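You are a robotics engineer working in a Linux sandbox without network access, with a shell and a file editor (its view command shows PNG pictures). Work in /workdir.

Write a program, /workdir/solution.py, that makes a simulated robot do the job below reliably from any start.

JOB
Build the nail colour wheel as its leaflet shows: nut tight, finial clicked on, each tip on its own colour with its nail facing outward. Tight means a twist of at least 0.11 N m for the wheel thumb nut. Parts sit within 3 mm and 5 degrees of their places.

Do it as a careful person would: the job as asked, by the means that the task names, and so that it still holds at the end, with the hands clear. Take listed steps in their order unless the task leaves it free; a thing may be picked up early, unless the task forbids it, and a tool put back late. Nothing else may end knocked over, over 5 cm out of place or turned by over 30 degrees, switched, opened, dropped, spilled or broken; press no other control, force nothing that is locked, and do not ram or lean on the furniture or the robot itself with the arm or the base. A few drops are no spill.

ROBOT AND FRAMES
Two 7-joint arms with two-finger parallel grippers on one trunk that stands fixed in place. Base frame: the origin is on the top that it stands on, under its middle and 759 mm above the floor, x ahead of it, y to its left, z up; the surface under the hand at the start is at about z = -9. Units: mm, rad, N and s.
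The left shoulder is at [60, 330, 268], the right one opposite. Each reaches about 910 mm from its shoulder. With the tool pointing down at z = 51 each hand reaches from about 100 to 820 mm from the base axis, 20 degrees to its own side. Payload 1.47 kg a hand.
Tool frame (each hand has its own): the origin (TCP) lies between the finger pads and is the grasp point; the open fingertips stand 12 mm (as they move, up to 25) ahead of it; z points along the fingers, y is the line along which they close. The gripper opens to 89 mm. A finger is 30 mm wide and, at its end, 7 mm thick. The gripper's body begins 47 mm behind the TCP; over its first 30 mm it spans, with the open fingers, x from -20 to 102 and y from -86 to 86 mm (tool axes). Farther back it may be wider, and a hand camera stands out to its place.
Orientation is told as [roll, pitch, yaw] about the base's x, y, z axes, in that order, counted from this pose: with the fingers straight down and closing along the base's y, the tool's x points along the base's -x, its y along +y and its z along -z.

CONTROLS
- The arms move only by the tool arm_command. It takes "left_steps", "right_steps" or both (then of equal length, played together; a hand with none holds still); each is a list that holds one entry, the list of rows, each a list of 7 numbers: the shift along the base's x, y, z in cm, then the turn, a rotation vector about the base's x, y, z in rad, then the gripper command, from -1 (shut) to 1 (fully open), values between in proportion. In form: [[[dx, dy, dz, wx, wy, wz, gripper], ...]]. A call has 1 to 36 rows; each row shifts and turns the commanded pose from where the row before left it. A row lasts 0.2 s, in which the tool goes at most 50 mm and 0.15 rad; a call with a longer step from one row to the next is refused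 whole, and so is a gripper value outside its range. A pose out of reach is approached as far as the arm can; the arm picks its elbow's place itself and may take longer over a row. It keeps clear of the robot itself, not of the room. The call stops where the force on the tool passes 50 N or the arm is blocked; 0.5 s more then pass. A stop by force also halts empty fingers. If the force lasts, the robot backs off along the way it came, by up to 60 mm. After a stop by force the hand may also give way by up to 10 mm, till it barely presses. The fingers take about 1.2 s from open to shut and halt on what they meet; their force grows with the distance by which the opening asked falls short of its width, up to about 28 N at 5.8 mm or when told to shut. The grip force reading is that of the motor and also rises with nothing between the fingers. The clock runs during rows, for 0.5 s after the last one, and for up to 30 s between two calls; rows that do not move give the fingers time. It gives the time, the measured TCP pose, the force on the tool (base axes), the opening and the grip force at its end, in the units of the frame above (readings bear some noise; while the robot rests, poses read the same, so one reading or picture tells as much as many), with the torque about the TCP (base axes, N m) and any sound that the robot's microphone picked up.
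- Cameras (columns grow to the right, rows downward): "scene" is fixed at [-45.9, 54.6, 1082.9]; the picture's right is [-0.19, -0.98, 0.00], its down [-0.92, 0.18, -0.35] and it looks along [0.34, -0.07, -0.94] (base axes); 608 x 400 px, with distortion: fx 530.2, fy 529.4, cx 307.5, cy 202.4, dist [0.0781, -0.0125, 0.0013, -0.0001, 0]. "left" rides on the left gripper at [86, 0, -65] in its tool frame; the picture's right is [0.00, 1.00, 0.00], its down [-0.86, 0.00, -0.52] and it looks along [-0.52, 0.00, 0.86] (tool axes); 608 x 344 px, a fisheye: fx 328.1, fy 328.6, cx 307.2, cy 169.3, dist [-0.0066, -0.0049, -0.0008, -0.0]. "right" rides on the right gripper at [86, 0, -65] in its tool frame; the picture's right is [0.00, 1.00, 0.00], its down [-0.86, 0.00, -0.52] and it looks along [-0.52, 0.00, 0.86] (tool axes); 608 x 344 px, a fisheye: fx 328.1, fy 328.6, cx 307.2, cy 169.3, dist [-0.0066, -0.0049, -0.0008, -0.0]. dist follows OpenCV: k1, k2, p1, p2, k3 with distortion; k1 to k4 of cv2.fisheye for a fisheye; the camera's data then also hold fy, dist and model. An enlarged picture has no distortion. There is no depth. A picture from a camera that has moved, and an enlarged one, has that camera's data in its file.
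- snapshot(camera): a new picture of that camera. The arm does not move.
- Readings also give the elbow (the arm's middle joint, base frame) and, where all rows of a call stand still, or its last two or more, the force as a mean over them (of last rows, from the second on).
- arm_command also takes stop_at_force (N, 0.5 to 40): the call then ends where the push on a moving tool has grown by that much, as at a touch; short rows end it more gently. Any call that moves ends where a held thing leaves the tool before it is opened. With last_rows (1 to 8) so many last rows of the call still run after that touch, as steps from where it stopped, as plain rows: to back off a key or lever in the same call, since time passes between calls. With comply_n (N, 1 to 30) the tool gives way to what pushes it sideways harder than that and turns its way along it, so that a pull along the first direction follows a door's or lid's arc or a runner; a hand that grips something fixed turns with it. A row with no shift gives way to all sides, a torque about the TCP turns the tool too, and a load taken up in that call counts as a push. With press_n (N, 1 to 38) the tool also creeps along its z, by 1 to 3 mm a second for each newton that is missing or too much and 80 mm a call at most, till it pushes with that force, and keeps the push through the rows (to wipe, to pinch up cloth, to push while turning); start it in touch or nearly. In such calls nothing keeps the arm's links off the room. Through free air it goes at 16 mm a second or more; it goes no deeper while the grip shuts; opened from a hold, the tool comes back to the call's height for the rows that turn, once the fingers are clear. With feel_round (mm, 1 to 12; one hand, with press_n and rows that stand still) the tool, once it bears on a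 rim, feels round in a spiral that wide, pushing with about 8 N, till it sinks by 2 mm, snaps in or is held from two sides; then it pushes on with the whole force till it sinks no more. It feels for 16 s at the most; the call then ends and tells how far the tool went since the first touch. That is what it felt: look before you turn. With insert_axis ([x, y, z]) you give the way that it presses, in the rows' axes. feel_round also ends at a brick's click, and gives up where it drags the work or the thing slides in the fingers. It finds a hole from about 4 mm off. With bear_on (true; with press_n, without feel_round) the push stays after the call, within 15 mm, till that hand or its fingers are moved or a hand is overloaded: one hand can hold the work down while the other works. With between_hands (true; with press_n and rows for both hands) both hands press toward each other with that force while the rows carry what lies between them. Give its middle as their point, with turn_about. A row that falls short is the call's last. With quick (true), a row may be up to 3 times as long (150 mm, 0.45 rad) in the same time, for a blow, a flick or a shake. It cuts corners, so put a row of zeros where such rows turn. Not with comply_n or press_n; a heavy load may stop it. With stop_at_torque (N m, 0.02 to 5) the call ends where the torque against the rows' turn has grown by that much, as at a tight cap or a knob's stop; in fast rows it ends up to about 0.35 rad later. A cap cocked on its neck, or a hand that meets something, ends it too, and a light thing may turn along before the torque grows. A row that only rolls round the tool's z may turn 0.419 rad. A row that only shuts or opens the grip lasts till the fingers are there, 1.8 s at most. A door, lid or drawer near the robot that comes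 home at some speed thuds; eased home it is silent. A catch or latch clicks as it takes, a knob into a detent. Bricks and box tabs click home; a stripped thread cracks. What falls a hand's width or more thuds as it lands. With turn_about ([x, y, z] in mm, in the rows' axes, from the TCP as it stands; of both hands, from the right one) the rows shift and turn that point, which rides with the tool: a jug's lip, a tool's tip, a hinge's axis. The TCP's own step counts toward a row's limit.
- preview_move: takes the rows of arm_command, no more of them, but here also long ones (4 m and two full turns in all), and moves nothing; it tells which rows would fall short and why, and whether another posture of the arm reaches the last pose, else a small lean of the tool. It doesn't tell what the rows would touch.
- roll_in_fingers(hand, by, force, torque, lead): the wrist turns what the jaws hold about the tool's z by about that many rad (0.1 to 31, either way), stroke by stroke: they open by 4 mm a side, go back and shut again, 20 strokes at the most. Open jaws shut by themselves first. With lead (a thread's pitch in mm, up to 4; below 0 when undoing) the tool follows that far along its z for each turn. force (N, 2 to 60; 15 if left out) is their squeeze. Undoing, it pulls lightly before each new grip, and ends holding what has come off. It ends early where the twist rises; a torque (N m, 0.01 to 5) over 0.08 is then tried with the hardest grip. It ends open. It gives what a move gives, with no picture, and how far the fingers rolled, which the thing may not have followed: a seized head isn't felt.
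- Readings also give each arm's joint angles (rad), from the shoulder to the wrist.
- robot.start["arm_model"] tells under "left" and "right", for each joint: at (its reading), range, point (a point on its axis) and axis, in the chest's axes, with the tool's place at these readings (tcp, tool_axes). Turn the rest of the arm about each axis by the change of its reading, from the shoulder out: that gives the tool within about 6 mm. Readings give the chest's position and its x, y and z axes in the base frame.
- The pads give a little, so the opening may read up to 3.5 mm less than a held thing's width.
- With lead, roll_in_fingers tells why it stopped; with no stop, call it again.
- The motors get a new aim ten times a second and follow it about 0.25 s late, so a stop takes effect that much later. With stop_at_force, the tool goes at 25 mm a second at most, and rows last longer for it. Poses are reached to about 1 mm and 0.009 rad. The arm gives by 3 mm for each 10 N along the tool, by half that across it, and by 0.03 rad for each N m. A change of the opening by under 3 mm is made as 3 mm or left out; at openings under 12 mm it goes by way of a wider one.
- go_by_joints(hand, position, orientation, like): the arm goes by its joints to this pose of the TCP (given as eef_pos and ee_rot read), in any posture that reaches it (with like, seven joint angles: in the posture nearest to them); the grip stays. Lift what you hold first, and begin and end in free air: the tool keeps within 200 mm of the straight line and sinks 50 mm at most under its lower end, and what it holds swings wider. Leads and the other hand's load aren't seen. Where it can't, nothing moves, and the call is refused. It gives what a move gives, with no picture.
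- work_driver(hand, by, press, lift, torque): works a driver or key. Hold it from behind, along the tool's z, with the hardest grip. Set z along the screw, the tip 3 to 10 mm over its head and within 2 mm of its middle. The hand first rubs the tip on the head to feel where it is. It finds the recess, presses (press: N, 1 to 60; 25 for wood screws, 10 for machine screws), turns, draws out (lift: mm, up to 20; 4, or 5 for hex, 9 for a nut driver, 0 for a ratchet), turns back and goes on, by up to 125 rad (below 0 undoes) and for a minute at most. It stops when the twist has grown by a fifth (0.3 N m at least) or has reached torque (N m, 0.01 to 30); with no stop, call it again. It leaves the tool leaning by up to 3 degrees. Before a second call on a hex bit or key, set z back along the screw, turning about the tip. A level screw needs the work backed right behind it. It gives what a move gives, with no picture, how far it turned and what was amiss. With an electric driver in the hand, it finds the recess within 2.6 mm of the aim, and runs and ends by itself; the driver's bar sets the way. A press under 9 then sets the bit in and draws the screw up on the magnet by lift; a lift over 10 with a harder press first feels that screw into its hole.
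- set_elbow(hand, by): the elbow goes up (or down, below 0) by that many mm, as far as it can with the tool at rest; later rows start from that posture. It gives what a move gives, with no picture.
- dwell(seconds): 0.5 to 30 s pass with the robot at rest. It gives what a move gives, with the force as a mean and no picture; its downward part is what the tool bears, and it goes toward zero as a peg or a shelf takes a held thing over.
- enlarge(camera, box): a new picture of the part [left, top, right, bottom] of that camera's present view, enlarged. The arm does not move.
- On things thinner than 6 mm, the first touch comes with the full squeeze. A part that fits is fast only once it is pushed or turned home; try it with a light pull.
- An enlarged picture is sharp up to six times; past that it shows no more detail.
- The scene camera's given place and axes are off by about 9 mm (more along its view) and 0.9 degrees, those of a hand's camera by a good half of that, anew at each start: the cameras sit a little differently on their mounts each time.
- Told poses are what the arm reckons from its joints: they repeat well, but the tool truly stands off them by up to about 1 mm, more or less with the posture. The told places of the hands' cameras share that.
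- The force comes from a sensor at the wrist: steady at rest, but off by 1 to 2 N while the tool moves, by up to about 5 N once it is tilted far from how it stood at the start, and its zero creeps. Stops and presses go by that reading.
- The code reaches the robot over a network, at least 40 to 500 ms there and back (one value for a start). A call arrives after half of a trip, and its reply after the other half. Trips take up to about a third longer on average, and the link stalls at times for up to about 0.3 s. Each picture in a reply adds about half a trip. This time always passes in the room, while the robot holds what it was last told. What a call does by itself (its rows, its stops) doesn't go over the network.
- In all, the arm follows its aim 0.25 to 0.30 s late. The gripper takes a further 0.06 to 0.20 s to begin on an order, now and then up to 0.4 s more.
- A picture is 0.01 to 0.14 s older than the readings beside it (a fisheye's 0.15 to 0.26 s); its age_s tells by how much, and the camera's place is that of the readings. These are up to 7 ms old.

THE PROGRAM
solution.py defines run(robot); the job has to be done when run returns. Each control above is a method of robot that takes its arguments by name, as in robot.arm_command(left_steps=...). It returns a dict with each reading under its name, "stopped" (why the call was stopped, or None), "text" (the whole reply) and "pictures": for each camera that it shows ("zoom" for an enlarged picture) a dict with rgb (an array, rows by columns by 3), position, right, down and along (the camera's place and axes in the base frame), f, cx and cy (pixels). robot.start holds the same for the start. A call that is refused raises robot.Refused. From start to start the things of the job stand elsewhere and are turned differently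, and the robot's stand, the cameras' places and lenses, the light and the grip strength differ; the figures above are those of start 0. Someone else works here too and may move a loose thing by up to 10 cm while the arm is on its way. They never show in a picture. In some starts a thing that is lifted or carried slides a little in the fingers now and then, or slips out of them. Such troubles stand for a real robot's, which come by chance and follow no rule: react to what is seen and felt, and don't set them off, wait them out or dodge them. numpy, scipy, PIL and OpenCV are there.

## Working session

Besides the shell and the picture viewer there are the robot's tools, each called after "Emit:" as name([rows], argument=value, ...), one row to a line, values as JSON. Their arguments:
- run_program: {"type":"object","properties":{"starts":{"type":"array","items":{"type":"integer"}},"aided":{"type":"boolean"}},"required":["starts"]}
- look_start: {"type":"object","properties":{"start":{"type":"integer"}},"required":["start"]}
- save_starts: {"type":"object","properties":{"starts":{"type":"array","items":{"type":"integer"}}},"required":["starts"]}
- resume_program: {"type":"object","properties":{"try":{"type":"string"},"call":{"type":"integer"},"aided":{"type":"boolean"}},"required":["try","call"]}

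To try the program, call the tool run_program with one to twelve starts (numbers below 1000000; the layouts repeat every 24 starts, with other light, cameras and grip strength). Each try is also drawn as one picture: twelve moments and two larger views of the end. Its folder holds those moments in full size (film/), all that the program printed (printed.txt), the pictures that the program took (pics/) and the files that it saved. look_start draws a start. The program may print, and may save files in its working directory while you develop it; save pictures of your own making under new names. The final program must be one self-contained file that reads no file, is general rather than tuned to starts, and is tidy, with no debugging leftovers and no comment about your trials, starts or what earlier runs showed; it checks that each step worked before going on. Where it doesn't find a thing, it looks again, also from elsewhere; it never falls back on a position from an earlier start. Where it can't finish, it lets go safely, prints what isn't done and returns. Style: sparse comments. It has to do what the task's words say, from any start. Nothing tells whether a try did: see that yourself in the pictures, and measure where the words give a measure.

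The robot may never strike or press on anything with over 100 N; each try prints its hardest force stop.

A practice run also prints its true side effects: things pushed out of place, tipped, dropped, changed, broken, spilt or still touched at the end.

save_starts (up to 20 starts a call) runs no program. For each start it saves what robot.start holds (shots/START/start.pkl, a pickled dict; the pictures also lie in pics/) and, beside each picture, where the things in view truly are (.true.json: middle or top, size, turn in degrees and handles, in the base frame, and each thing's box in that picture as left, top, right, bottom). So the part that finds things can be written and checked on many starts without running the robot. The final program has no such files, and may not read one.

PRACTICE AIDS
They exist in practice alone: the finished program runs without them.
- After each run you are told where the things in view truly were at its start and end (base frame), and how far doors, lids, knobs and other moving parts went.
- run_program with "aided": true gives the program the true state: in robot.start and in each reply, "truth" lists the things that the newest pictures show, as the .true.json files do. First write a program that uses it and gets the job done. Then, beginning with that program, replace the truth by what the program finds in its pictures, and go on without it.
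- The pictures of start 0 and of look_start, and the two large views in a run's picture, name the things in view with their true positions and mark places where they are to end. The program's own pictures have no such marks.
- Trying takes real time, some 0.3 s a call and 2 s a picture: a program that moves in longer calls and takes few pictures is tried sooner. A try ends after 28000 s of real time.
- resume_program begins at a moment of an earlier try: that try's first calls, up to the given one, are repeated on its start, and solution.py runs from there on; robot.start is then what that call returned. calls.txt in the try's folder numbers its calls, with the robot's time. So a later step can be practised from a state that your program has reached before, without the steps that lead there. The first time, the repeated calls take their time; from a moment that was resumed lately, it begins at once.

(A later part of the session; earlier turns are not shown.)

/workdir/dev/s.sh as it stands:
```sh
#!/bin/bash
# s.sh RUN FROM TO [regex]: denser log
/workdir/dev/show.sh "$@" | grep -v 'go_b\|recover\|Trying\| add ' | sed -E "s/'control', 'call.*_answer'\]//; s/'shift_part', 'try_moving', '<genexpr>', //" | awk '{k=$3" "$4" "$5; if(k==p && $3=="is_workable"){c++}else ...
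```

```bash
cd /workdir && cat dev/src/80_hands.py
```

```text
# ---------------------------------------------------------------- handling the parts

class Handler(Planner):
    def __init__(self, robot):
        super().__init__(robot)
        self.measured = set()
        self.measurer = None

    def anchor(self):
        return self.parts['wheel' if self.is_mounted('wheel') else 'foot']

    def unstack(self, name):
        self.stack = [part for part in self.stack if part.name != name]

    def shift_stack(self, change):
        for part in self.stack:
            part.pose = change @ part.pose
        self.site = self.stack[0].pose[:3, 3]

    def fit_stack(self, views, spread=FREE, camera=None):
        """Brings what is built up to date from these pictures; False if they do not show it there."""
        anchor = self.anchor()
        shape, above = anchor.shape, self.stack[self.stack.index(anchor) + 1:]
        spins = (0, -0.21, 0.21) if anchor.kind == 'wheel' else (0,)
        pose = best(refine(shape, anchor.pose @ turn(Z * spin), views, 4, spread) for spin in spins).pose
        if anchor.kind == 'wheel':
            pose = min((pose @ turn(Z * spin) for spin in around(10)), key=lambda p: wheel_misfit(p, views))
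        views = [view.without(place(pose @ inverse(anchor.pose), part.cloud) for part in above) for view in views]
        score, pose = refine(shape, pose, views, 1.5, spread)
        if score < 0.3:
            return False
        if camera:
            pose = refine(shape, pose, views, 1.0, spread, camera).pose
        self.shift_stack(pose @ inverse(anchor.pose))
        return True

    def measure_stack(self, arm, count=3, camera=None):
        anchor, self.measurer = self.anchor(), arm
        if self.fit_stack(self.look(arm, anchor.middle, 92, count), camera=camera):
            return
        if self.stack == [anchor]:
            self.stack.clear()
            raise Trouble('the foot has moved')
        views = self.look(arm, anchor.middle, 180, 3)
        if views:
            score, pose = large_fit(anchor.kind, views, anchor.middle, (130, 130, 0))
            if score > 0.25:
                self.shift_stack(pose @ inverse(anchor.pose))
        if not self.fit_stack(self.look(arm, anchor.middle, 92, count), camera=camera):
            raise Trouble(f'the {anchor.kind} is not to be seen')

    def get_bearings(self, arm):
        """An arm goes by its own measure of the stack; the first one also trues its camera."""
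        if (arm, self.anchor()) not in self.measured:
            self.measure_stack(arm, 7, arm.camera)
            self.measured.add((arm, self.anchor()))
        elif self.measurer is not arm:
            self.measure_stack(arm)

    def reach_in(self, arm, part, tool):
        arm.move(frame(approach(tool) * 5) @ tool, stop_at_force=5)
        if arm.move(tool, step=2, stop_at_force=4):
            arm.move(frame(approach(tool)) @ arm.aim)
        if norm(arm.pose[:3, 3] - tool[:3, 3]) > 4:
            self.lost_at = part.middle
            raise Trouble(f'the fingers met something on their way to the {part.kind}')

    def pick(self, arm, part, grasp):
        width, tool = span(part, grasp), part.pose @ grasp
        self.tried.append(tool)
        above = self.space([part]).hover(arm, tool, width + SPARE, None)
        if above is None:
            raise NoWay(f'there is no room over the {part.kind}')
        arm.grip(width + SPARE)
        self.travel(arm, above)
        views = self.unhidden([arm.zoom(part.middle, part.shape.radius + 8)], part.middle)
        score, pose = refine(part.shape, part.pose, views, 1.5, (2, 2, 0.05, 1e-4, 1e-4, 0.01))
        if score < 0.25 or norm(pose[:3, 3] - part.pose[:3, 3]) > 2.5:
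            raise Trouble(f'the {part.kind} has moved')
        self.reach_in(arm, part, tool)
        arm.grip(0)
        if not (width - 3 if is_sidewise(grasp) else width / 2) < arm.gap < width + 2:
            arm.grip(width + SPARE)
            raise Trouble(f'the fingers missed the {part.kind}')
        self.unstack(part.name)
        hold = inverse(arm.pose) @ part.pose
        pivot = place(hold, part.shape.middle)
        squared = turn(np.cross(hold[:3, 2], unit(hold[:3, 2] * (X + Z))) * is_sidewise(grasp))
        arm.held, arm.hold = part, frame(pivot * (1, 0, 1)) @ squared @ frame(-pivot) @ hold
        arm.heard_snap = False

    def withdraw(self, arm):
        """Backs out to where the hand and its load are free to travel."""
        above = self.space().hover(arm, arm.aim, arm.gap, arm.load, CARRYING_RISE)
        if arm.move(frame(approach(arm.aim) * 70) @ arm.aim if above is None else above, step=12):
            raise Trouble(arm.reply['stopped'])

    def check_hold(self, arm):
        """Measures how the held part sits in the fingers."""
        part = arm.held
        if abs(arm.gap - span(part, arm.grasp) + 0.5) > 3:
            raise Trouble(f'the {part.kind} has slipped')
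        middle = place(arm.hold, part.shape.middle)
        view = arm.zoom(place(arm.pose, middle), part.shape.radius + 10, between_fingers=True)
        view.told = inverse(arm.pose) @ view.told
        spread = (2, 0.5, 2, 0.1 if part.kind == 'finial' else 0.003, 0.1, 0.02)
        fit = refine(part.shape, arm.hold, [view], 1.5, spread)
        if fit.score < 0.5:
            turns = [turn(Y * tilt) @ frame(axes=arm.hold[:3, :3]) for tilt in np.linspace(-0.6, 0.6, 13)]
            rough = search(part.shape, [view], turns, block(middle, (12, 0, 15), 1.0), 0.8, keep=4, cues=80)
            other = best(refine(part.shape, pose, [view], 1.0, spread) for _, pose in rough)
            fit = other if other.score > fit.score + 0.06 else fit
        if fit.score < 0.3 or lean_of(fit.pose) > 0.6:
            raise Trouble(f'the {part.kind} does not sit right in the fingers')
        slide, sight = place(fit.pose, part.shape.middle) - middle, unit(middle - HAND_CAMERA[:3, 3])
        if norm(slide - 0.6 * (slide @ sight) * sight) > 1.4 or norm(rotation_between(arm.hold, fit.pose)) > 0.075:
            arm.hold = fit.pose

    def set_down(self, arm, goal):
        part, tool = arm.held, goal @ arm.grasp
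        if not arm.move(frame(5 * Z) @ tool, stop_at_force=5):
            arm.move(frame(-4 * Z) @ tool, step=1.5, stop_at_force=3.5)
        if abs(lean_of(tool)) > 0.2:
            arm.move(frame(0.8 * Z) @ arm.aim)
        self.release(arm)

    def release(self, arm):
        part, arm.held = arm.held, None
        part.pose = arm.pose @ arm.hold
        arm.grip(span(part, arm.grasp) + SPARE)
        self.withdraw(arm)

    def carry(self, arm, goal, rise):
        space, gap = self.space(), span(arm.held, arm.grasp) + SPARE
        tool = goal @ arm.grasp
        above = space.hover(arm, tool, gap, arm.load, rise)
        if above is None or not space.allows(arm, tool, gap, None, 0.5):
            raise NoWay(f'there is no room to put the {arm.held.kind}')
        self.travel(arm, above)

    def park(self, arm, goal):
        self.carry(arm, goal, CARRYING_RISE)
        self.set_down(arm, goal)

    def aim_at_seat(self, arm, spin):
        """Brings the held part over its seat, by pictures of both; returns the seat."""
        part = arm.held
        for _ in range(4):
            seat = self.seat(part) @ spin
            planned = seat @ arm.grasp
            self.carry(arm, seat, AIMING_RISE[part.kind])
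            self.check_hold(arm)
            held = [place(arm.pose, arm.load)]
            if part.kind != 'wheel':
                view = arm.zoom(self.anchor().middle, 90).without(held)
                if not self.fit_stack([view], (5, 5, 1e-3, 1e-5, 1e-5, 0.3)):
                    self.measure_stack(arm)
                    continue
            seat = self.seat(part) @ spin
            if part.kind in ('collar', 'nut', 'finial'):
                foot = self.parts['foot'].pose
                view = arm.zoom(place(foot, 90 * Z), 20).without(held)
                score, post = refine(SHAPES['post'], foot, [view], 0.8, (1, 1, 1e-3, 1e-5, 1e-5, 1e-5))
                if score > GOOD_FIT:
                    seat = post @ inverse(foot) @ seat
            if norm((seat @ arm.grasp - planned)[:3, 3]) < 4:
                return seat
        raise Trouble(f'the {part.kind} could not be lined up')

    def mount(self, arm, goal):
        """Lowers the held part on to the post or its peg, feeling for the way in if it catches."""
        part = arm.held
        spin = inverse(self.seat(part)) @ goal
        if part.kind == 'wheel':
            self.confirm_foot(arm)
        seat = self.aim_at_seat(arm, spin)
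        tool = seat @ arm.grasp
        proud = SEATS[part.kind][2] if part.kind in SEATS else 0
        entry = PEG_HEIGHT if part.kind == 'tip' else self.parts['foot'].pose[2, 3] + POST_HEIGHT - seat[2, 3]
        if arm.move(frame((entry + 3) * Z) @ tool, stop_at_force=5):
            raise Trouble(f'the {part.kind} met something on its way')
        tried = [tool[:2, 3].copy()]
        for attempt in range(10):
            if attempt % 2:
                height = arm.pose[2, 3]
                arm.play([arm.aim], press_n=9, feel_round=3, insert_axis=[0, 0, -1])
                tried = [arm.pose[:2, 3]] + (tried if arm.pose[2, 3] > height - 3 else [])
            else:
                tool[:2, 3] = np.mean(tried, axis=0)
                arm.move(frame((*tool[:2, 3], arm.pose[2, 3] + 1), tool[:3, :3]))
                arm.move(frame((proud - 3) * Z) @ tool, step=2, stop_at_force=6)
            if arm.pose[2, 3] - tool[2, 3] < proud + 2.5:
                return self.release(arm)
        raise Trouble(f'the {part.kind} did not go on')

    def confirm_foot(self, arm):
        """The held wheel hides the foot from above, so it is checked from the side."""
        foot = self.parts['foot']
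        views = self.look(arm, foot.middle, 80, 1)
        score, pose = refine(foot.shape, foot.pose, views, 2, (5, 5, 1e-3, 1e-5, 1e-5, 1e-5))
        if score < 0.25 or norm(pose[:3, 3] - foot.pose[:3, 3]) > 2.5:
            self.measure_stack(arm)

    def try_plan(self, arm, part, plan, patient):
        """Makes the best of the plan's moves; False if none is workable."""
        mounting = plan == self.mounting_moves
        if mounting:
            self.get_bearings(arm)
        self.locate(arm, part)
        for move in plan(arm, part, patient)[:16]:
            if self.is_workable(arm, part, move, AIMING_RISE[part.kind] if mounting else CARRYING_RISE, patient):
                self.pick(arm, part, move.grasp)
                self.withdraw(arm)
                (self.mount if mounting else self.park)(arm, move.goal)
                self.locate(arm, part)
                return True
        return False

    def nudge(self, arm, part):
        """Pushes a part out of a place where it cannot be grasped; False if this arm has no way to."""
        self.locate(arm, part)
        for above, start, end, shift in itertools.islice(self.strokes(arm, part), 20):
            self.use(arm)
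            coming = next(self.space().routes(arm, arm.here(), arm.polar(above), 0, None, 1), None)
            if coming and arm.can_follow([*coming, arm.polar(start), arm.polar(end)]):
                arm.grip(0)
                self.travel(arm, above)
                self.reach_in(arm, part, start)
                start, end = arm.aim, frame((*end[:2, 3], arm.aim[2, 3]), end[:3, :3])
                arm.move(end, step=3, stop_at_force=5)
                part.pose = frame(shift + (arm.pose - end)[:3, 3]) @ part.pose
                arm.move(start, step=5, stop_at_force=8)
                self.withdraw(arm)
                self.locate(arm, part)
                return True
        return False

    def come_down_on_post(self, arm, part, height, opening):
        """Brings the fingertips to this height over the seat of a part on the post."""
        self.use(arm)
        spot = place(self.seat(part), (height + fingertip(opening)) * Z)
        tool = arm.pose_at([*arm.polar(frame(spot))[:3], 0, 0, 0])
        arm.grip(opening)
        self.travel(arm, frame(45 * Z) @ tool)
        if arm.move(tool, stop_at_force=5):
            raise Trouble(f'the fingers met something on their way to the {part.kind}')

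    def make_way(self, arm, part):
        """Carries the stack by its hub away from a part that lies beside the foot; False if it cannot."""
        wheel = self.anchor()
        site = self.site_away_from(part) if self.is_mounted('nut') and part.middle[2] < wheel.pose[2, 3] else None
        if site is None:
            return False
        self.come_down_on_post(arm, wheel, 14, 42)
        arm.grip(0)
        start, end = arm.aim, frame(site - self.site) @ arm.aim
        with contextlib.suppress(NoWay):
            if not arm.move(frame(5 * Z) @ start, step=2):
                arm.move(frame((*end[:2, 3], start[2, 3] + 4), start[:3, :3]), step=6)
            arm.move(frame((*arm.aim[:2, 3], start[2, 3] - 3), start[:3, :3]), step=1.5)
        arm.grip(42)
        self.shift_stack(frame((arm.pose - start)[:3, 3] * (1, 1, 0)))
        self.withdraw(arm)
        self.measure_stack(arm)
        return True

    def try_moving(self, part, onto_stack=False):
        """Makes one move with a part: on to its seat if that is wanted and possible, else to a better place."""
        plans = [self.mounting_moves] * onto_stack + [self.standing_moves, self.lying_moves]
        for patient, plan in itertools.product((False, True), plans):
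            costs = {arm: move.cost + 3 * (arm is not self.builder)
                     for arm in self.arms for move in plan(arm, part, patient)[:1]}
            if any(self.try_plan(arm, part, plan, patient) for arm in sorted(costs, key=costs.get)):
                return True
        return False

    def shift_part(self, part, onto_stack):
        """Moves a part or, if it is hemmed in, gives it more room."""
        is_by_wheel = self.is_mounted('wheel') and norm(part.middle - self.anchor().middle) < 140
        if is_by_wheel:
            self.measure_stack(self.builder)
        if self.try_moving(part, onto_stack):
            return
        self.stubborn.add(part.name)
        if any(self.try_moving(other) for other in self.neighbours(part)):
            return
        if is_by_wheel and self.make_way(self.builder, part):
            return
        if part.kind not in SMALL or not any(self.nudge(arm, part) for arm in self.arms_from(self.builder)):
            raise NoWay(f'the {part.kind} cannot be reached')

    def recover(self):
        """Gets the working hand free, empty and into an easy posture."""
        arm = self.active
        if arm is None:
            return
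        part, has_slipped = arm.held, 'left the tool' in str(arm.reply['stopped'])
        if not has_slipped:
            arm.play([])
        if part and (has_slipped or arm.gap < 0.4 * span(part, arm.grasp)):
            arm.held = None
            self.lose(part, arm.pose[:3, 3])
            arm.grip(span(part, arm.grasp) + SPARE)
        if not self.space().aloft(arm, arm.aim, arm.gap, arm.load):
            with contextlib.suppress(NoWay):
                self.withdraw(arm)
        self.ease(arm)
        if arm.held:
            self.put_aside(arm)

    def put_aside(self, arm):
        part, grasp, space, spots = arm.held, arm.grasp, self.space(), self.free_spots(arm, arm.held)
        goals = [(cost + 5 * tilt_of(goal) + space.cost(arm, goal @ grasp, arm.gap + SPARE), goal)
                 for lying in (False, True) for goal, cost in self.parked(part, spots, lying, grasp)]
        for goal in [goal for _, goal in sorted(goals, key=lambda pair: pair[0])[:20]] + [part.pose]:
            with contextlib.suppress(NoWay):
                return self.park(arm, goal)
        raise Trouble(f'there is nowhere to put the {part.kind}')
```

```bash
cd /workdir && cat dev/show.sh; cat dev/trace.py; wc -l runs/031_start144/out.txt; W=200 dev/s.sh 031_start144 0 2000 | head -120
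```

```text
#!/bin/bash
# show.sh RUNDIR FROM TO [grep pattern]: compact log
awk -v a=$2 -v b=$3 '$1>=a && $1<=b' /workdir/runs/$1/out.txt | grep -v "\* set_ \|is_workable.*True\|is_seated.*False$" | grep -E "${4:-.}" | sed -E 's/\[ */[/g; s/ *\]/]/g; s/  */ /g; s/(right|left) joints allow[^]]*\] ?\|? ?//; s/stopped in row [0-9]+ \((right|left) hand\): //; s/the force on the tool changed.*/TOUCH/; s/the (right|left) tool went since the first touch:/went/; s/\.([] ])/\1/g; s/arm_ //' | cut -c1-${W:-230}
import pickle, time, traceback, os, json
np.set_printoptions(precision=1, suppress=True, linewidth=250)
S = dict(job=None, depth=0, n=0, truth=[], fits=[], t0=time.time(), views=[])
def log(*a):
    j = S['job']; t = max(x.reply['time'] for x in j.arms) if j else 0
    with open('out.txt', 'a') as f: print(f"{S['n']:4d} {t:6.0f}", ' ' * S['depth'] + ' '.join(str(round(float(x), 2)) if isinstance(x, (float, np.floating)) else str(x) for x in a), file=f)
def brief(x):
    if isinstance(x, Part): return f'{x.name}{x.middle}t{np.degrees(tilt_of(x.pose)):.0f}'
    if isinstance(x, Arm): return x.name[0]
    if isinstance(x, (str, bool, int)): return str(x)
    if isinstance(x, np.ndarray) and x.shape == (3,): return str(x.round())
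    return ''
def pack(v): return (cv2.imencode('.jpg', v.rgb[:, :, ::-1], [1, 97, cv2.IMWRITE_JPEG_SAMPLING_FACTOR, cv2.IMWRITE_JPEG_SAMPLING_FACTOR_444])[1], cv2.imencode('.png', v.open)[1], v.told, v.f, v.centre, v.camera.error.copy(), v.camera.gain)
def state(j):
    return dict(parts={k: p.pose for k, p in j.parts.items()}, stack=[p.name for p in j.stack], table=j.table, board=j.board, leaflet=j.leaflet and j.leaflet.pose, clutter=j.clutter, site=j.site,
                builder=j.builder and j.arms.index(j.builder), active=j.active and j.arms.index(j.active), measured=[(j.arms.index(a), p.name) for a, p in j.measured],
                arms=[(a.camera.error, a.camera.gain, a.aim, a.opening, a.held and a.held.name, a.hold, {k: v for k, v in a.reply.items() if k != 'pictures'}) for a in j.arms])
def restore(j, s, replies=False):
    j.parts = {k: Part(k, p) for k, p in s['parts'].items()}; j.stack = [j.parts[k] for k in s['stack']]
    j.table, j.board, j.leaflet, j.clutter, j.site = s['table'], s['board'], Part('leaflet', s['leaflet']), s['clutter'], s['site']
    j.builder, j.active = (None if s[k] is None else j.arms[s[k]] for k in ('builder', 'active'))
    j.measured = {(j.arms[a], j.parts[p]) for a, p in s['measured']}
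    for a, (e, g, aim, o, h, hold, r) in zip(j.arms, s['arms']):
        a.camera.error, a.camera.gain, a.aim, a.opening, a.held, a.hold = e, g, aim, o, h and j.parts[h], hold
        if replies: a.reply = r
def hook(cls, name, after=None, before=True, keep=False):
    f = getattr(cls, name)
    def g(self, *a, **k):
        head = name + ' ' + ' '.join(filter(None, map(brief, a)))
        if before: log(head)
        if keep: pickle.dump(state(self), open(f"state_{S['n']}.pkl", 'wb'))
        S['depth'] += 1; n = len(S['fits']); r = 'raised'; old = state(self)
        try:
            r = f(self, *a, **k); return r
        except Exception as e:
            if not getattr(e, 'seen', 0): e.seen = 1; log('!!', type(e).__name__, e, 'in', [x.name for x in traceback.extract_tb(e.__traceback__)][1:], self.active and (self.active.here().round(2).tolist(), self.active.reading('joint angles')))
            raise
        finally:
            S['depth'] -= 1
            if after:
                try: log(head if not before else ' >', *after(self, r, S['fits'][n:], old, *a))
                except Exception as e: log('log error', name, repr(e))
    setattr(cls, name, g)
_refine = refine
def refine(shape, pose, views, *a, **k):
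    r = _refine(shape, pose, views, *a, **k); S['fits'].append((r.score, r.pose, next(n for n in SHAPES if SHAPES[n] is shape), views, pose))
    if len(S['fits']) > 80: S['fits'][-80] = S['fits'][-80][:3]
    return r
def save(tag, f):
    with open('fits.pkl', 'ab') as o: pickle.dump((S['n'], tag, f[2], f[0], f[1], f[4], [pack(v) for v in f[3]], S['truth']), o)
def terr(pose, kind):
    m = place(pose, SHAPES[kind].middle); T = [t for t in S['truth'] if 'centre' in t and norm(m - t['centre']) < 12]
    if not T: return ''
    return f"err{m - T[0]['centre']}" + (f" yaw{np.degrees(wrap(bearing(pose[:3, 0]) + np.pi / 2 - np.radians(T[0]['yaw']))):.1f}" if kind == 'tip' and T[0]['tilt'] < 20 else '') + f" T{T[0]['tilt']}"
def a_examine(j, r, F, old, *a):
    if F: f = max(F[-30:], key=lambda f: f[0]); f = [g for g in F if g[2] == f[2]][-1]; save('examine', f)
    return ('->', brief(r), f[0] if F else '', terr(r.pose, r.kind) if isinstance(r, Part) else '')
def a_hold(j, r, F, old, arm):
    if not F: return ('gap', arm.gap)
    f = max(F, key=lambda f: f[0]); save('hold', f[:4] + (F[0][4],)); h = old['arms'][j.arms.index(arm)][5]; c = GRIPS[arm.held.kind].height * Z
    return (F[0][0], f[0], 'd', place(f[1], c) - place(h, c), np.degrees(rotation_between(h, f[1])), 'gap', arm.gap, terr(arm.pose @ f[1], arm.held.kind))
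def a_stack(j, r, F, old, views, *a):
    save('stack', F[-1]); p = old['parts'][j.anchor().name]
    return (len(views), r, F[-1][0], (F[-1][1] - p)[:3, 3], np.degrees(rotation_between(p, F[-1][1])), 'tilt', np.degrees(tilt_of(F[-1][1])), *((j.active.camera.error - old['arms'][old['active']][0]) * (1, 1, 1, 1e3, 1e3, 1e3),) * (len(views) > 3))
def a_aim(j, r, F, old, arm, *a):
    if F and F[-1][2] == 'post': save('post', F[-1])
    S['goal'] = None if isinstance(r, str) else (r @ inverse(arm.hold))[:3, 3]
    return ('post', F[-1][0], (F[-1][1] - F[-1][4])[:3, 3]) if F and F[-1][2] == 'post' else ()
def a_seated(j, r, F, old, p):
    o = inverse(j.seat(p)) @ p.pose
    return (r, o[:3, 3], np.degrees(rotation_between(np.eye(4), o)) if p.kind == 'tip' else np.degrees(tilt_of(o))) if norm(o[:3, 3]) < 40 else (r,)
def a_pick(j, r, F, old, arm, p, g):
    if F: save('pick', F[-1])
    return (F[-1][0] if F else '', (F[-1][1] - F[-1][4])[:3, 3] if F else '', 'polar', arm.here().round(2).tolist(), 'bite', bite(p, g), 'gap', arm.gap, 'q', arm.reading('joint angles'))
for n in ('survey', 'seek', 'hunt', 'comb', 'tighten', 'click', 'recover', 'put_aside', 'unwind', 'haul_foot', 'measure_stack', 'nudge', 'hunt_round', 'make_way', 'check_round'): hook(Job, n)
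hook(Job, 'add', keep=True); hook(Job, 'stand_foot', keep=True); hook(Job, 'shift_part', keep=True)
hook(Job, 'examine', a_examine, False); hook(Job, 'check_hold', a_hold, False); hook(Job, 'fit_stack', a_stack, False); hook(Job, 'aim_at_seat', a_aim, False)
hook(Job, 'is_seated', a_seated, False); hook(Job, 'pick', a_pick, False)
hook(Job, 'choose_site', lambda j, *a: (brief(j.builder), j.site, 'table', j.table, 'clutter', len(j.clutter)), False)
hook(Job, 'is_workable', lambda j, r, F, o, arm, p, m, *a: (r, m.cost), False)
hook(Job, 'mount', lambda j, *a: (S.update(goal=None) or '', 'q', j.active.reading('joint angles')), False)
_set_down = Job.set_down
def set_down(j, arm, goal):
    S['goal'] = (goal @ inverse(arm.hold))[:3, 3]; log('set_down', goal[:3, 3], arm.here().round(2).tolist())
    try: _set_down(j, arm, goal)
    finally: S['goal'] = None
Job.set_down = set_down
_init = Job.__init__
def init(j, robot): _init(j, robot); S['job'] = j
Job.__init__ = init
class Spy:
    def __init__(self, r): self.r = r; self.start = r.start; self.Refused = r.Refused
    def __getattr__(self, name):
        def call(**k):
            S['n'] += 1
            if time.time() - S['t0'] > S.get('cap', 7000): raise SystemError('time cap')
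            r = getattr(self.r, name)(**k)
            if r.get('truth') and name == 'enlarge': S['truth'] = r['truth']
            h = k.get('hand') or ('left' if 'left_steps' in k else 'right')
            if name not in ('enlarge', 'preview_move', 'snapshot'):
                extra = [l for l in r['text'].split('\n') if l and not l.startswith(('left_', 'right_', 'chest', 'time', 'truth'))]
                if r.get('stopped') or name != 'arm_command' or 'press_n' in k or 'heard' in r['text'] or (S.get('goal') is not None and 'stop_at_force' in k):
                    log('*', name[:4], *[f'{a[:5]}={b}' for a, b in k.items() if a in ('stop_at_force', 'press_n', 'feel_round')], np.array(r[h + '_eef_pos']) - (0 if S.get('goal') is None else S['goal']), 'F', np.array(r[h + '_wrist_force']), ' | '.join(extra)[:260])
            return r
        return call
import builtins
def print(*a, **k): (log if not k and str(a[0]).startswith('Trying') else builtins.print)(*a, **k)
_run = run
def run(robot):
    try: _run(Spy(robot))
    except Exception as e: log(traceback.format_exc()); print('CRASH', repr(e)[:100])
    finally: log('real', time.time() - S['t0']); pickle.dump(state(S['job']), open('state_end.pkl', 'wb'))
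239 runs/031_start144/out.txt
 83 106 survey 
 83 106 hunt 
 93 147 examine r [276 -363 20] -> orange[275.9 -362.4 19]t0 0.57 err[-0.1 0.6 2] yaw0.9 T0
 102 157 examine r [356 -272 30] -> pink[355.1 -270.9 26.7]t0 0.61 err[-0.9 1.1 1.7] yaw-0.4 T0
 112 169 examine r [468 -258 8] -> blue[468.2 -258.1 1.8]t91 0.61 err[-0.8 0.9 0.8] T91
 122 182 examine r [356 -230 29] -> green[356.2 -230.2 27]t0 0.62 err[0.2 -0.2 2] yaw-0.1 T0
 133 204 examine r [166 -226 20] -> brown[164.9 -227.4 18.3]t0 0.44 err[-1.1 -2.4 1.3] yaw-0.6 T0
 142 215 examine r [398 -222 28] -> red[398.6 -223.1 25.7]t0 0.53 err[0.6 -1.1 0.7] yaw0.5 T0
 154 235 examine r [101 -210 15] -> purple[101.1 -209.2 18.6]t0 0.41 err[-0.9 -1.2 1.6] yaw0.2 T0
 167 252 examine r [298 -185 27] -> teal[299 -185.7 28.3]t0 0.55 err[-0 -0.7 3.3] yaw-0.7 T0
 176 262 examine r [230 -50 32] -> black[228.2 -49.9 26.8]t0 0.64 err[-1.8 -0.9 1.8] yaw-0.3 T0
 188 278 examine r [140 -7 6] -> yellow[138.9 -6.6 2.6]t92 0.71 err[-0.1 -0.6 1.6] T92
 204 306 examine l [142 115 3] -> collar[141.5 116.1 3.6]t90 0.21 err[-0.5 0.1 0.6] T90
 217 327 examine l [224 241 8] -> nut[223.4 241.3 7.6]t0 0.64 err[-0.6 0.3 0.6] T0
 226 342 examine l [321 253 12] -> finial[321.4 254.3 12.5]t79 0.6 err[0.4 0.3 0.5] T79
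 226 342 hunt 
 226 342 hunt 
 226 342 seek 
 226 342 stand_foot 
 236 355 examine l [280 94 48] foot -> foot[280.7 94.6 47.1]t0 0.64 err[1.7 0.6 0.1] T0
 236 355 choose_site r [320.9 61.5 2.7] table -5.29 clutter 149
 251 383 !! Trouble the foot has moved in ['pick'] ([1.09, 478.45, 137.04, -1.19, -0.0, 0.0], array([-1.5, -0.2, 2.6, 2.1, 0.1, 0.9, 1.1]))
 251 383 pick r foot[280.7 94.6 47.1]t0 0.38 [-2.2 -1.7 0.1] polar [1.09, 478.45, 137.04, -1.19, -0.0, 0.0] bite 14.0 gap 17.9 q [-1.5 -0.2 2.6 2.1 0.1 0.9 1.1]
 252 385 stand_foot 
 270 413 examine l [281 95 47] foot -> foot[279.4 93.3 47.2]t0 0.59 err[0.4 -0.7 0.2] T0
 270 413 choose_site r [320.9 61.5 2.7] table -5.29 clutter 149
 275 423 unwind r
 287 444 pick r foot[279.4 93.3 47.2]t0 0.45 [0 -0.3 0.1] polar [1.09, 476.8, 77.18, -0.87, 0.0, -0.0] bite 14.0 gap 8.1 q [0.5 0.3 0.6 2.2 -0.3 0.7 1.1]
 287 444 haul_foot r
 289 449 set_down [320.9 61.5 2.7] [0.98, 470.03, 89.4, -0.75, 0.0, 0.0]
 290 449 * stop_=5 [0.1 0.5 4.9] F [0.2 0.8 -12.7] 
 291 450 * stop_=3.5 [0.3 -0.1 -2.1] F [0 0.5 -11.9] TOUCH
 293 456 stand_foot 
 304 469 examine r [321 61 48] foot -> foot[321.6 61.6 48.9]t0 0.57 err[0.6 -0.4 1.9] T0
 304 469 choose_site r [321.7 61.4 1.9] table -5.29 clutter 149
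 304 469 shift_part collar[141.5 116.1 3.6]t90
 315 485 examine r [142 116 4] collar -> collar[142.2 116.4 5.9]t90 0.63 err[0.2 0.4 2.9] T90
 315 485 is_workable r collar[142.2 116.4 5.9]t90 30 False False 8.49
   (x5 more)
 332 513 examine l [142 116 6] collar -> collar[141.5 116.1 2.9]t90 0.56 err[-0.5 0.1 -0.1] T90
 340 527 pick l collar[141.5 116.1 2.9]t90 0.47 [0.2 -0.3 0] polar [-1.14, 232.62, 22.37, -1.86, 0.92, -0.0] bite 5.38 gap 24.1 q [1.1 0.3 -0.4 2.6 0.7 1.2 -3]
 345 537 set_down [320.3 -89.8 2.7] [-0.99, 519.94, 61.49, 0.47, -0.65, 0.0]
 346 537 * stop_=5 [0.1 -0.4 5.5] F [-0.3 -0.1 0.2] 
 347 539 * stop_=3.5 [-0.1 -0.2 -3.3] F [-1 0.5 1.4] 
 360 558 examine l [320 -90 15] collar -> collar[322 -90.9 15.5]t0 0.69 err[1 -0.9 0.5] T180
 360 558 shift_part collar[322 -90.9 15.5]t0
 360 558 measure_stack r 7
 393 611 fit_stack 7 True 0.62 [-0.9 -0.4 -1.8] [0.1 0 1.7] tilt 0.18 [-0.6 0.3 2.1 1.2 0.4 -1]
 403 622 examine r [322 -91 15] collar -> collar[320.3 -91 16.1]t0 0.69 err[-0.7 -1 1.1] T180
 411 635 pick r collar[320.3 -91 16.1]t0 0.61 [-0 0.2 -0] polar [0.74, 353.48, 43.34, 1.0, -0.0, -0.0] bite 12.0 gap 23.2 q [0.7 0 0.1 2.7 -0 0.5 -1]
 415 640 check_hold r 0.51 0.51 d [0.1 0.2 0.2] [0.2 0.1 0.1] gap 23.2 err[-0.7 -0.9 0.2] T179
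 416 640 fit_stack 1 True 0.53 [-0.3 -0 -0] [0 -0 -0.6] tilt 0.18
 417 640 aim_at_seat r post 0.54 [0.3 -0.1 -0]
 418 640 * stop_=5 [-0.2 0.6 80.9] F [-0.5 0.2 0] 
 420 644 * stop_=6 [-0.2 0.7 51.1] F [0 0.4 0.2] TOUCH
 421 648 * press=9 feel_=3 [-0.1 0.4 16] F [1.2 3.2 0.2] the held thing left the tool; the commanded pose is now the measured one
 423 652 * stop_=6 [-0.1 0.3 16] F [-0.3 0.9 0.3] TOUCH
 424 654 * press=9 feel_=3 [-0.3 0.2 15.7] F [-0.7 0.1 1.4] went [-0.2, -0.1, -0.3] | it sank and bears again, or is held from two sides; the commanded pose is now the measured one
 426 665 * stop_=6 [-0.2 0.4 15.7] F [-0.9 -0.3 0.4] TOUCH
 427 666 * press=9 feel_=3 [-0.7 0.3 15.6] F [-0.4 0.4 0.3] went [-0.4, -0.3, -0.3] | it sank and bears again, or is held from two sides; the commanded pose is now the measured one
 429 676 * stop_=6 [-0.6 0.5 15.7] F [-0.5 0.5 0.1] TOUCH
 430 678 * press=9 feel_=3 [-0.8 0.4 15.3] F [-0.4 0.5 0.3] went [-0.1, -0.1, -0.3] | it sank and bears again, or is held from two sides; the commanded pose is now the measured one
 432 688 * stop_=6 [-0.8 0.4 15.3] F [-0.7 0.4 0.1] TOUCH
 433 689 * press=9 feel_=3 [-0.6 0.1 15.1] F [-0.7 0.8 -0.3] went [-0.1, -0.3, -0.3] | it sank and bears again, or is held from two sides; the commanded pose is now the measured one
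 433 697 !! Trouble the collar did not go on in ['mount'] ([0.98, 469.69, 73.6, -0.76, 0.01, -0.01], array([0.8, 0.2, 0.2, 2.2, -0.1, 0.7, 0.8]))
 433 697 mount r q [0.8 0.2 0.2 2.2 -0.1 0.7 0.8]
 436 702 seek 
 436 702 check_round [320 61 74]
 447 714 examine r [228 -50 27] tip -> black[229.7 -50.7 25.9]t0 0.64 err[-0.3 -1.7 0.9] yaw0.1 T0
 447 714 hunt_round [320 61 74]
 456 727 hunt 
 456 727 comb [320 61 31] 84
 468 740 comb [242 371 21] 84
 514 814 examine l [287 393 5] nut 5 -> 0.14 
 514 814 examine l [284 403 8] -> 0.24 
 541 850 examine l [261 429 14] collar 5 -> 0.16 
 541 850 examine l [255 424 5] -> 0.23 
 621 945 hunt 
 621 945 hunt 
 621 945 hunt 
 621 945 hunt_round [61 512 2]
 632 974 hunt 
 632 974 hunt_round [349 549 2]
 643 986 hunt 
 643 986 hunt_round [99 214 2]
 657 1005 hunt 
 657 1005 hunt_round [387 252 2]
 667 1019 hunt 
 667 1019 hunt_round [138 -83 2]
 684 1045 hunt 
 684 1045 hunt_round [426 -46 2]
 693 1058 hunt 
 693 1058 hunt_round [176 -381 2]
 705 1072 hunt 
 705 1072 hunt_round [464 -344 2]
 715 1085 hunt 
 715 1085 seek 
 715 1085 comb [320 61 31] 84
 728 1099 comb [242 371 21] 84
 827 1231 hunt 
 827 1231 hunt 
 827 1231 hunt 
 827 1231 hunt_round [61 512 2]
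 838 1260 hunt 
 838 1260 hunt_round [349 549 2]
 849 1273 hunt 
 849 1273 hunt_round [99 214 2]
 863 1292 hunt 
 863 1292 hunt_round [387 252 2]
 873 1306 hunt 
 873 1306 hunt_round [138 -83 2]
 890 1331 hunt 
 890 1331 hunt_round [426 -46 2]
 899 1344 hunt 
 899 1344 hunt_round [176 -381 2]
 911 1359 hunt 
 911 1359 hunt_round [464 -344 2]
 921 1372 hunt 
 921 1372 !! Gone the collar is not to be seen in ['add', 'find'] ([0.52, 361.9, 281.29, -0.55, 0.54, 0.0], array([0.4, -0.8, 0.3, 2.7, -0.2, 0.8, 0.8]))
 928 1384 real 2003.78
```

```bash
cd /workdir && cat dev/src/60_eyes.py
```

```text
# ---------------------------------------------------------------- finding things

GOOD_FIT, DOUBTFUL_FIT = 0.38, 0.22
# The middle and the half size, in the board's frame, of the area in which the hands may go low.
WORK_AREA = np.array([(0, -150), (800, 490)])
DISCS = {'foot': (60, 16), 'wheel': (80, PLATE)}


class Scene:
    """What is known about the table, and the looking that keeps it up to date."""

    def __init__(self, robot):
        self.arms = [Arm(robot, 'left'), Arm(robot, 'right')]
        self.active = None
        self.parts = {}
        self.stack = []
        self.table = 0.0
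        self.board = self.leaflet = None
        self.clutter = np.zeros((0, 3))
        self.lost_at = None
        self.searches = Counter()
        self.empty_places = []

    def missing(self):
        return [name for name in LEAFLET_ORDER if name not in self.parts]

    def loose(self):
        return [part for part in self.parts.values() if part not in self.stack]

    def is_mounted(self, name):
        return self.parts.get(name) in self.stack

    def on_board(self, points, margin=0.0):
        return (abs(place(inverse(self.board), points)[..., :2]) < BOARD[:2] - margin).all(-1)

    def ground(self, points):
        plates = (abs(points[..., 0] - 55) < 88) & (abs(abs(points[..., 1]) - 338) < 70)
        return np.maximum(self.table + BOARD[2] * self.on_board(points, -2), np.where(plates, 0, self.table))

    def floor(self, parts, points):
        """How low a hand may go: over the ground, the foot and the wheel, and high over the rest of the room."""
        is_away = (abs(place(inverse(self.board), points)[..., :2] - WORK_AREA[0]) > WORK_AREA[1]).any(-1)
        heights = self.ground(points) + 270 * is_away
        for part in parts:
            if part.kind in DISCS:
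                radius, top = DISCS[part.kind]
                over = norm((points - part.pose[:3, 3])[..., :2]) < radius
                heights = np.where(over, np.maximum(heights, part.pose[2, 3] + top), heights)
        return heights

    def space(self, without=()):
        gone = [*without, *(arm.held for arm in self.arms)]
        parts = [part for part in (self.leaflet, *self.parts.values()) if part not in gone]
        cloud = np.vstack([*ROBOT_PIECES, self.clutter, *(part.cloud for part in parts)])
        return Space(cloud, functools.partial(self.floor, parts))

    def rest_pose(self, arm):
        return np.array([1.4 * arm.side, 430, 370, -arm.side * np.pi / 2, LOOK_DOWN, 0])

    def use(self, arm):
        """Only one arm at a time leaves its rest."""
        if self.active not in (None, arm):
            self.travel(self.active, self.active.pose_at(self.rest_pose(self.active)))
        self.active = arm
        if arm and arm.is_wound_up():
            self.unwind(arm)

    def unwind(self, arm):
        """Brings all joints back toward the middle of their ranges, far from everything."""
        self.travel(arm, arm.pose_at([0.3 * arm.side, 430, 400, 0, 0, 0]))
        arm.square_up()

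    def ease(self, arm):
        """Goes to the nearest pose from which ways can be planned."""
        space, here = self.space(), arm.here()
        for change in sorted(RANDOM.normal(size=(500, 6)) * RANDOM.random((500, 1)), key=norm):
            if space.is_clear(arm, [here + STRIDE * change], arm.gap, arm.load):
                return arm.follow([here, here + STRIDE * change])

    def arms_from(self, first):
        return sorted(self.arms, key=lambda arm: arm is not first)

    def handiest(self, point):
        return min(self.arms, key=lambda arm: max(arm.distance(point), 300) - 120 * (arm is self.active))

    def travel(self, arm, pose, patient=True):
        space, gap = self.space(), max(arm.gap, arm.opening)
        ways = space.routes(arm, arm.here(), arm.polar(pose), gap, arm.load, 12 * patient)
        way = next(filter(arm.can_follow, itertools.islice(ways, None if patient else 1)), None)
        if way is None:
            raise NoWay('no clear way for the arm')
        arm.follow(way, functools.partial(space.is_roomy, arm, gap, arm.load))

    def go_to_rest(self):
        """The first move, made high above everything."""
        for arm in self.arms:
            start = arm.here()
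            arm.follow([start, np.array([*start[:2], 370, *start[3:]])])
        for arm in sorted(self.arms, key=lambda a: -a.side * a.here()[0]):
            arm.opening = OPEN
            arm.follow([arm.here(), self.rest_pose(arm)])

    def sweep(self):
        """Pictures of the whole table from both hands, high above everything."""
        self.use(None)
        views = []
        inward = [(azimuth, 430, 360, -90, LOOK_DOWN) for azimuth in range(80, -71, -25)]
        outward = [(-50, 480, 470, -20, 0.2), (-25, 380, 480, 70, LOOK_DOWN), (10, 420, 380, 90, LOOK_DOWN),
                   (45, 450, 480, 60, 0.2)]
        for arm in self.arms:
            self.active, arm.opening = arm, OPEN
            for azimuth, radius, height, wrist, pitch in inward + outward:
                azimuth, wrist = np.radians([azimuth, wrist]) * arm.side
                arm.follow([arm.here(), np.array([azimuth, radius, height, wrist, pitch, 0])])
                views += [arm.picture((left, 0, left + 275, 275)) for left in (45, 292)]
            arm.follow([arm.here(), self.rest_pose(arm)])
        self.active = None
        return views

    def look(self, arm, point, radius, count):
        """Pictures of a point from different sides."""
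        self.use(arm)
        space, load, views, options = self.space(), arm.load, [], []
        gap = OPEN if load is None else arm.gap
        blockers = space.cloud[(norm(space.cloud - point) > radius * 0.7) & (norm(space.cloud - point) < 350)][::2]
        azimuth = arm.polar(frame(point))[0]
        asides = (-0.5, 0, 0.5) if load is None or arm.held.kind in SMALL else (-0.95, 0.95)
        for wrist, pitch, aside, distance in itertools.product(
                np.linspace(-2.6, 2.6, 11), (0, LOOK_DOWN) if load is None else (0,), asides, (210, 290, 400)):
            eye = tool_pose(point, azimuth + wrist + np.pi, pitch) @ HAND_CAMERA
            sight = eye[:3, :3] @ unit(np.array([aside, -0.15, 1]))
            eye[:3, 3] = point - sight * max(distance, distance + 2 * radius - 140)
            pose = eye @ inverse(HAND_CAMERA)
            posture = arm.posture(pose)
            if posture:
                hidden = (segment_distance(blockers, point, eye[:3, 3]) < 17).any()
                cost = distance / 150 + 5 * abs(np.arccos(-sight[2]) - 0.55) + 8 * hidden + posture.strain
                options.append((pose, arm.polar(pose), sight, cost))
        while options and len(views) < count:
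            here, sights = arm.here(), [unit(point - view.eye) for view in views]
            options.sort(key=lambda o: o[3] + norm((o[1] - here) * (1.5, 0.004, 0.004, 0.5, 1, 1))
                         + sum(12 * max(0.85 - norm(o[2] - sight), 0) for sight in sights))
            pose = options.pop(0)[0]
            with contextlib.suppress(NoWay):
                if space.aloft(arm, pose, gap, load):
                    self.travel(arm, pose, patient=False)
                    if load is None and arm.opening < OPEN:
                        arm.grip(OPEN)
                    views.append(arm.zoom(point, radius))
        return views

    def survey(self, views):
        """Finds the table, the board, the leaflet, the foot and the wheel."""
        points = calibrate_on_scene(views, [arm.camera for arm in self.arms])
        heights = points[abs(points[:, 2]) < 30, 2]
        level = max(heights[::5], key=lambda z: (abs(heights - z) < 1.5).sum())
        self.table = float(np.median(heights[abs(heights - level) < 3]))
        height = self.table + BOARD[2]
        views = [view.without(ROBOT_PIECES) for view in views]
        top = top_view(views, height)
        for kind in ('wheel', 'foot'):
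            fit = large_fit(kind, views, (350, 0, height) + SHAPES[kind].middle, (650, 1150, 0), [top])
            self.parts[kind] = Part(kind, fit.pose)
        spots = block(self.parts['foot'].pose[:3, 3] * (1, 1, 0) + height * Z, (200, 200, 0), 8)
        pose = search(SHAPES['board'], [top], spins(120, np.pi), spots, 8, cues=80)[0].pose
        self.board = refine(SHAPES['board'], pose, views, 5, (20, 20, 0.5, 1e-4, 1e-4, 0.1)).pose
        self.find_leaflet(views)
        self.find_clutter(points, top)

    def find_leaflet(self, views):
        shape, fits = SHAPES['leaflet'], []
        for side in (self.board, self.board @ turn(Z * np.pi)):
            spots = place(side, block((0, 170, -BOARD[2]) + shape.middle, (180, 90, 0), 9))
            near = [view for view in views if view.shows(place(side, shape.cloud + 170 * Y)).mean() > 0.1]
            if near:
                rough = search(shape, near, spins(17, 1.0, side), spots, 2.5, keep=4, cues=100, slack=5)
                fits += [refine(shape, fit.pose, near, 5, (20, 20, 1, 1e-4, 1e-4, 0.1)) for fit in rough]
        self.leaflet = Part('leaflet', best(fits).pose)
        if place(inverse(self.board), self.leaflet.middle)[1] < 0:
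            self.board = self.board @ turn(Z * np.pi)

    def find_clutter(self, points, top):
        """Things beside the board that are tall, or wide and coloured."""
        tall = points[points[:, 2] > self.table + 65]
        tall = tall[cKDTree(tall).query_ball_point(tall, 20, return_length=True) >= 8]
        wide = block((350, 0, self.table + 30), (690, 1190, 0), 12)
        wide = wide[sample(widely_coloured(top, 2.0), top.project(wide)) > 0]
        found = np.vstack([tall, wide])
        known = self.space().tree.query(found)[0] < 45
        self.clutter = found[~known & ~self.on_board(found)]

    def blobs(self, views, centre, reach):
        """Places where something small stands out in all the pictures."""
        x, y = (np.arange(-r, r, 4) for r in reach)
        heights = self.table + np.arange(8, 50, 8)
        points = place(centre, grid(x, y, [0]))[:, None] * (1, 1, 0) + heights[:, None] * Z
        points = points.reshape(len(x), -1, 3)
        total, count = np.zeros(points.shape[:2]), np.zeros(points.shape[:2])
        for view in views:
            view = view.reduced((view.eye[2] - self.table) / view.f / 1.5)
            pixels, change = view.project(points), standing_out(view, self.table)
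            shown = sample(cv2.erode(view.open, disc(5)), pixels)
            total += np.sqrt(sample(change, pixels)) * shown
            count += shown
        scores = (total / (count + 0.7)).reshape(len(x), len(y), -1).max(2)
        points = points[:, ::len(heights)] * (1, 1, 0) + (self.table + 22) * Z
        scores *= self.floor((), points) < self.table + 50
        peaks = (scores == ndimage.maximum_filter(scores, footprint=disc(7))) & (scores > 0.35)
        return points[peaks][np.argsort(-scores[peaks])[:60]]

    def candidates(self, views, points):
        """The places near these points at which something looks like a small part, the likeliest first."""
        found, levels = [], (self.ground, self.space().ground)
        wanted = {'tip' if name in SHADES else name for name in self.missing()}
        for point in points:
            near = sorted((view for view in views if view.shows(point)), key=lambda view: norm(view.eye - point))[:4]
            for kind in wanted.intersection(likely_kinds(near, point) if near else ()):
                score, pose = rough_fit(kind, near, point, may_lean=bool(point[2] > self.table + 50))
                cloud, middle = place(pose, SHAPES[kind].cloud), place(pose, SHAPES[kind].middle)
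                afloat = ramp(min(abs((cloud[:, 2] - level(cloud)).min()) for level in levels), 4, 12)
                in_vain = sum(norm(middle - other) < 12 for other in self.empty_places)
                found.append((score * min(1, 0.7 * len(near)) * (1 - 0.4 * afloat) * 0.5 ** in_vain, middle))
        found = [point for score, point in sorted(found, key=lambda pair: -pair[0]) if score > 0.15]
        return [point for k, point in enumerate(found) if all(norm(point - other) > 16 for other in found[:k])]

    def follow_up(self, views, points):
        """Looks closely at whatever might be a missing part."""
        points, count = self.candidates(views, points), len(self.missing())
        points[:count] = sorted(points[:count], key=lambda point: point[1])
        for point in points[:count + 3]:
            is_new = all(norm(part.middle - point) > 16 for part in self.parts.values())
            if self.missing() and is_new and not self.examine(self.handiest(point), point):
                self.empty_places.append(point)

    def hunt(self, views, centre, reach):
        """Looks for the missing parts on the open table."""
        for kind in DISCS.keys() & self.missing():
            point = centre[:3, 3] * (1, 1, 0) + (self.table + BOARD[2]) * Z + SHAPES[kind].middle
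            point = place(large_fit(kind, views, point, (*reach, 0)).pose, SHAPES[kind].middle)
            self.examine(self.handiest(point), point, kind)
        if self.missing():
            known = [solid for part in (self.leaflet, *self.parts.values()) for solid in part.solids()]
            views = [view.without(known + ROBOT_PIECES) for view in views]
            self.follow_up(views, self.blobs(views, centre, reach))

    def hunt_round(self, point):
        point = point * (1, 1, 0)
        views = self.close_ups(self.handiest(point), point, 180, 3)
        if views:
            self.hunt(views, frame(point), (170, 170))

    def hunt_everywhere(self, views=None):
        views = views or self.sweep()
        for _ in range(3):
            self.hunt(views, self.board, (700, 340))

    def comb(self, point, reach):
        """Looks for the outlines of the missing parts in a place where they do not stand out."""
        views = self.close_ups(self.handiest(point), point, reach + 25, 4)
        known = [part.cloud for part in self.parts.values() if part.kind in SMALL and part.kind != 'collar']
        views = [view.without(known) for view in self.unhidden(views, point)]
        spots = block(point, (reach, reach, 0), 22)
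        self.follow_up(views, spots[norm(spots - point) <= reach])

    def check_round(self, point):
        """Looks whether the loose parts near a mishap are still in their places."""
        for part in self.loose():
            if 1 < norm((part.middle - point)[:2]) < 160:
                if self.examine(self.handiest(part.middle), part.middle, part.kind) is not part:
                    self.parts.pop(part.name)

    def seek(self):
        """Looks for the missing parts: where one was lost, on and under the wheel, then all over the table."""
        near, self.lost_at = self.lost_at, None
        searches = []
        if near is not None:
            self.check_round(near)
            searches.append((self.hunt_round, near))
        for part in filter(None, map(self.parts.get, ['wheel'] if self.is_mounted('wheel') else DISCS)):
            searches.append((self.comb, place(part.pose, (DISCS[part.kind][1] + 15) * Z), 84))
        if self.is_mounted('wheel'):
            searches += [(self.comb, spot, 48) for spot in place(self.parts['foot'].pose, lathe([(85, 12)], 6)[0])]
        searches.append((self.hunt_everywhere,))
        patches = place(self.board, grid(range(-450, 451, 300), [-160, 130], [0]))
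        searches += [(self.hunt_round, spot) for spot in patches]
        self.searches.update(self.missing())
        for method, *arguments in searches:
            if any(self.searches[name] <= 2 for name in self.missing()):
                method(*arguments)

    def unhidden(self, views, point):
        """The pictures without the things that stand in front of a point."""
        def hides(solid, eye):
            nearest = solid[segment_distance(solid, eye, 2 * point - eye).argmin()]
            return (nearest - point) @ unit(eye - point) > 10

        others = [part for part in self.parts.values() if norm(part.middle - point) > 16]
        solids = ROBOT_PIECES + [solid for part in others for solid in part.solids()]
        return [view.without(solid for solid in solids if hides(solid, view.eye)) for view in views]

    def close_ups(self, arm, point, radius, count):
        for eyes in self.arms_from(arm):
            views = self.look(eyes, point, radius, count)
            if len(views) > 1:
                return views
        return []

    def examine(self, arm, point, expected=None, count=3):
        """Looks closely at a place; returns the part that is there, or None."""
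        views = self.close_ups(arm, point, SHAPES[expected or 'tip'].radius + 16, count)
        if not views:
            return None
        if expected in DISCS:
            fits = {expected: large_fit(expected, views, point, (25, 25, 5))}
        else:
            views = self.unhidden(views, point)
            kinds = [expected] if expected else likely_kinds(views, point)
            fits = {kind: close_fit(kind, views, point, 12) for kind in kinds if not self.is_mounted(kind)}
        kind = max(fits, key=lambda k: fits[k].score, default=None)
        if kind is None or fits[kind].score < DOUBTFUL_FIT:
            return None
        if fits[kind].score < GOOD_FIT:
            return self.examine(arm, place(fits[kind].pose, SHAPES[kind].middle), kind, 5) if count < 5 else None
        name = self.shade_of(fits[kind].pose, views) if kind == 'tip' else kind
        part = self.parts.setdefault(name, Part(name, None))
        part.pose = fits[kind].pose
        del self.searches[name]
        return part

    def shade_of(self, pose, views):
        """A tip's colour; one that is known to be elsewhere needs clearer evidence."""
        misfits = shade_misfits(pose, views)
        for part in self.parts.values():
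            if part.kind == 'tip' and norm(part.pose[:3, 3] - pose[:3, 3]) > 15:
                misfits[part.name] += np.inf if part in self.stack else 0.5
        return min(misfits, key=misfits.get)

    def lose(self, part, near):
        self.parts.pop(part.name, None)
        self.lost_at = near

    def locate(self, arm, part):
        """Measures a part afresh."""
        if self.examine(arm, part.middle, part.kind) is not part:
            self.lose(part, part.middle)
            raise Trouble(f'the {part.kind} is no longer in its place')
```

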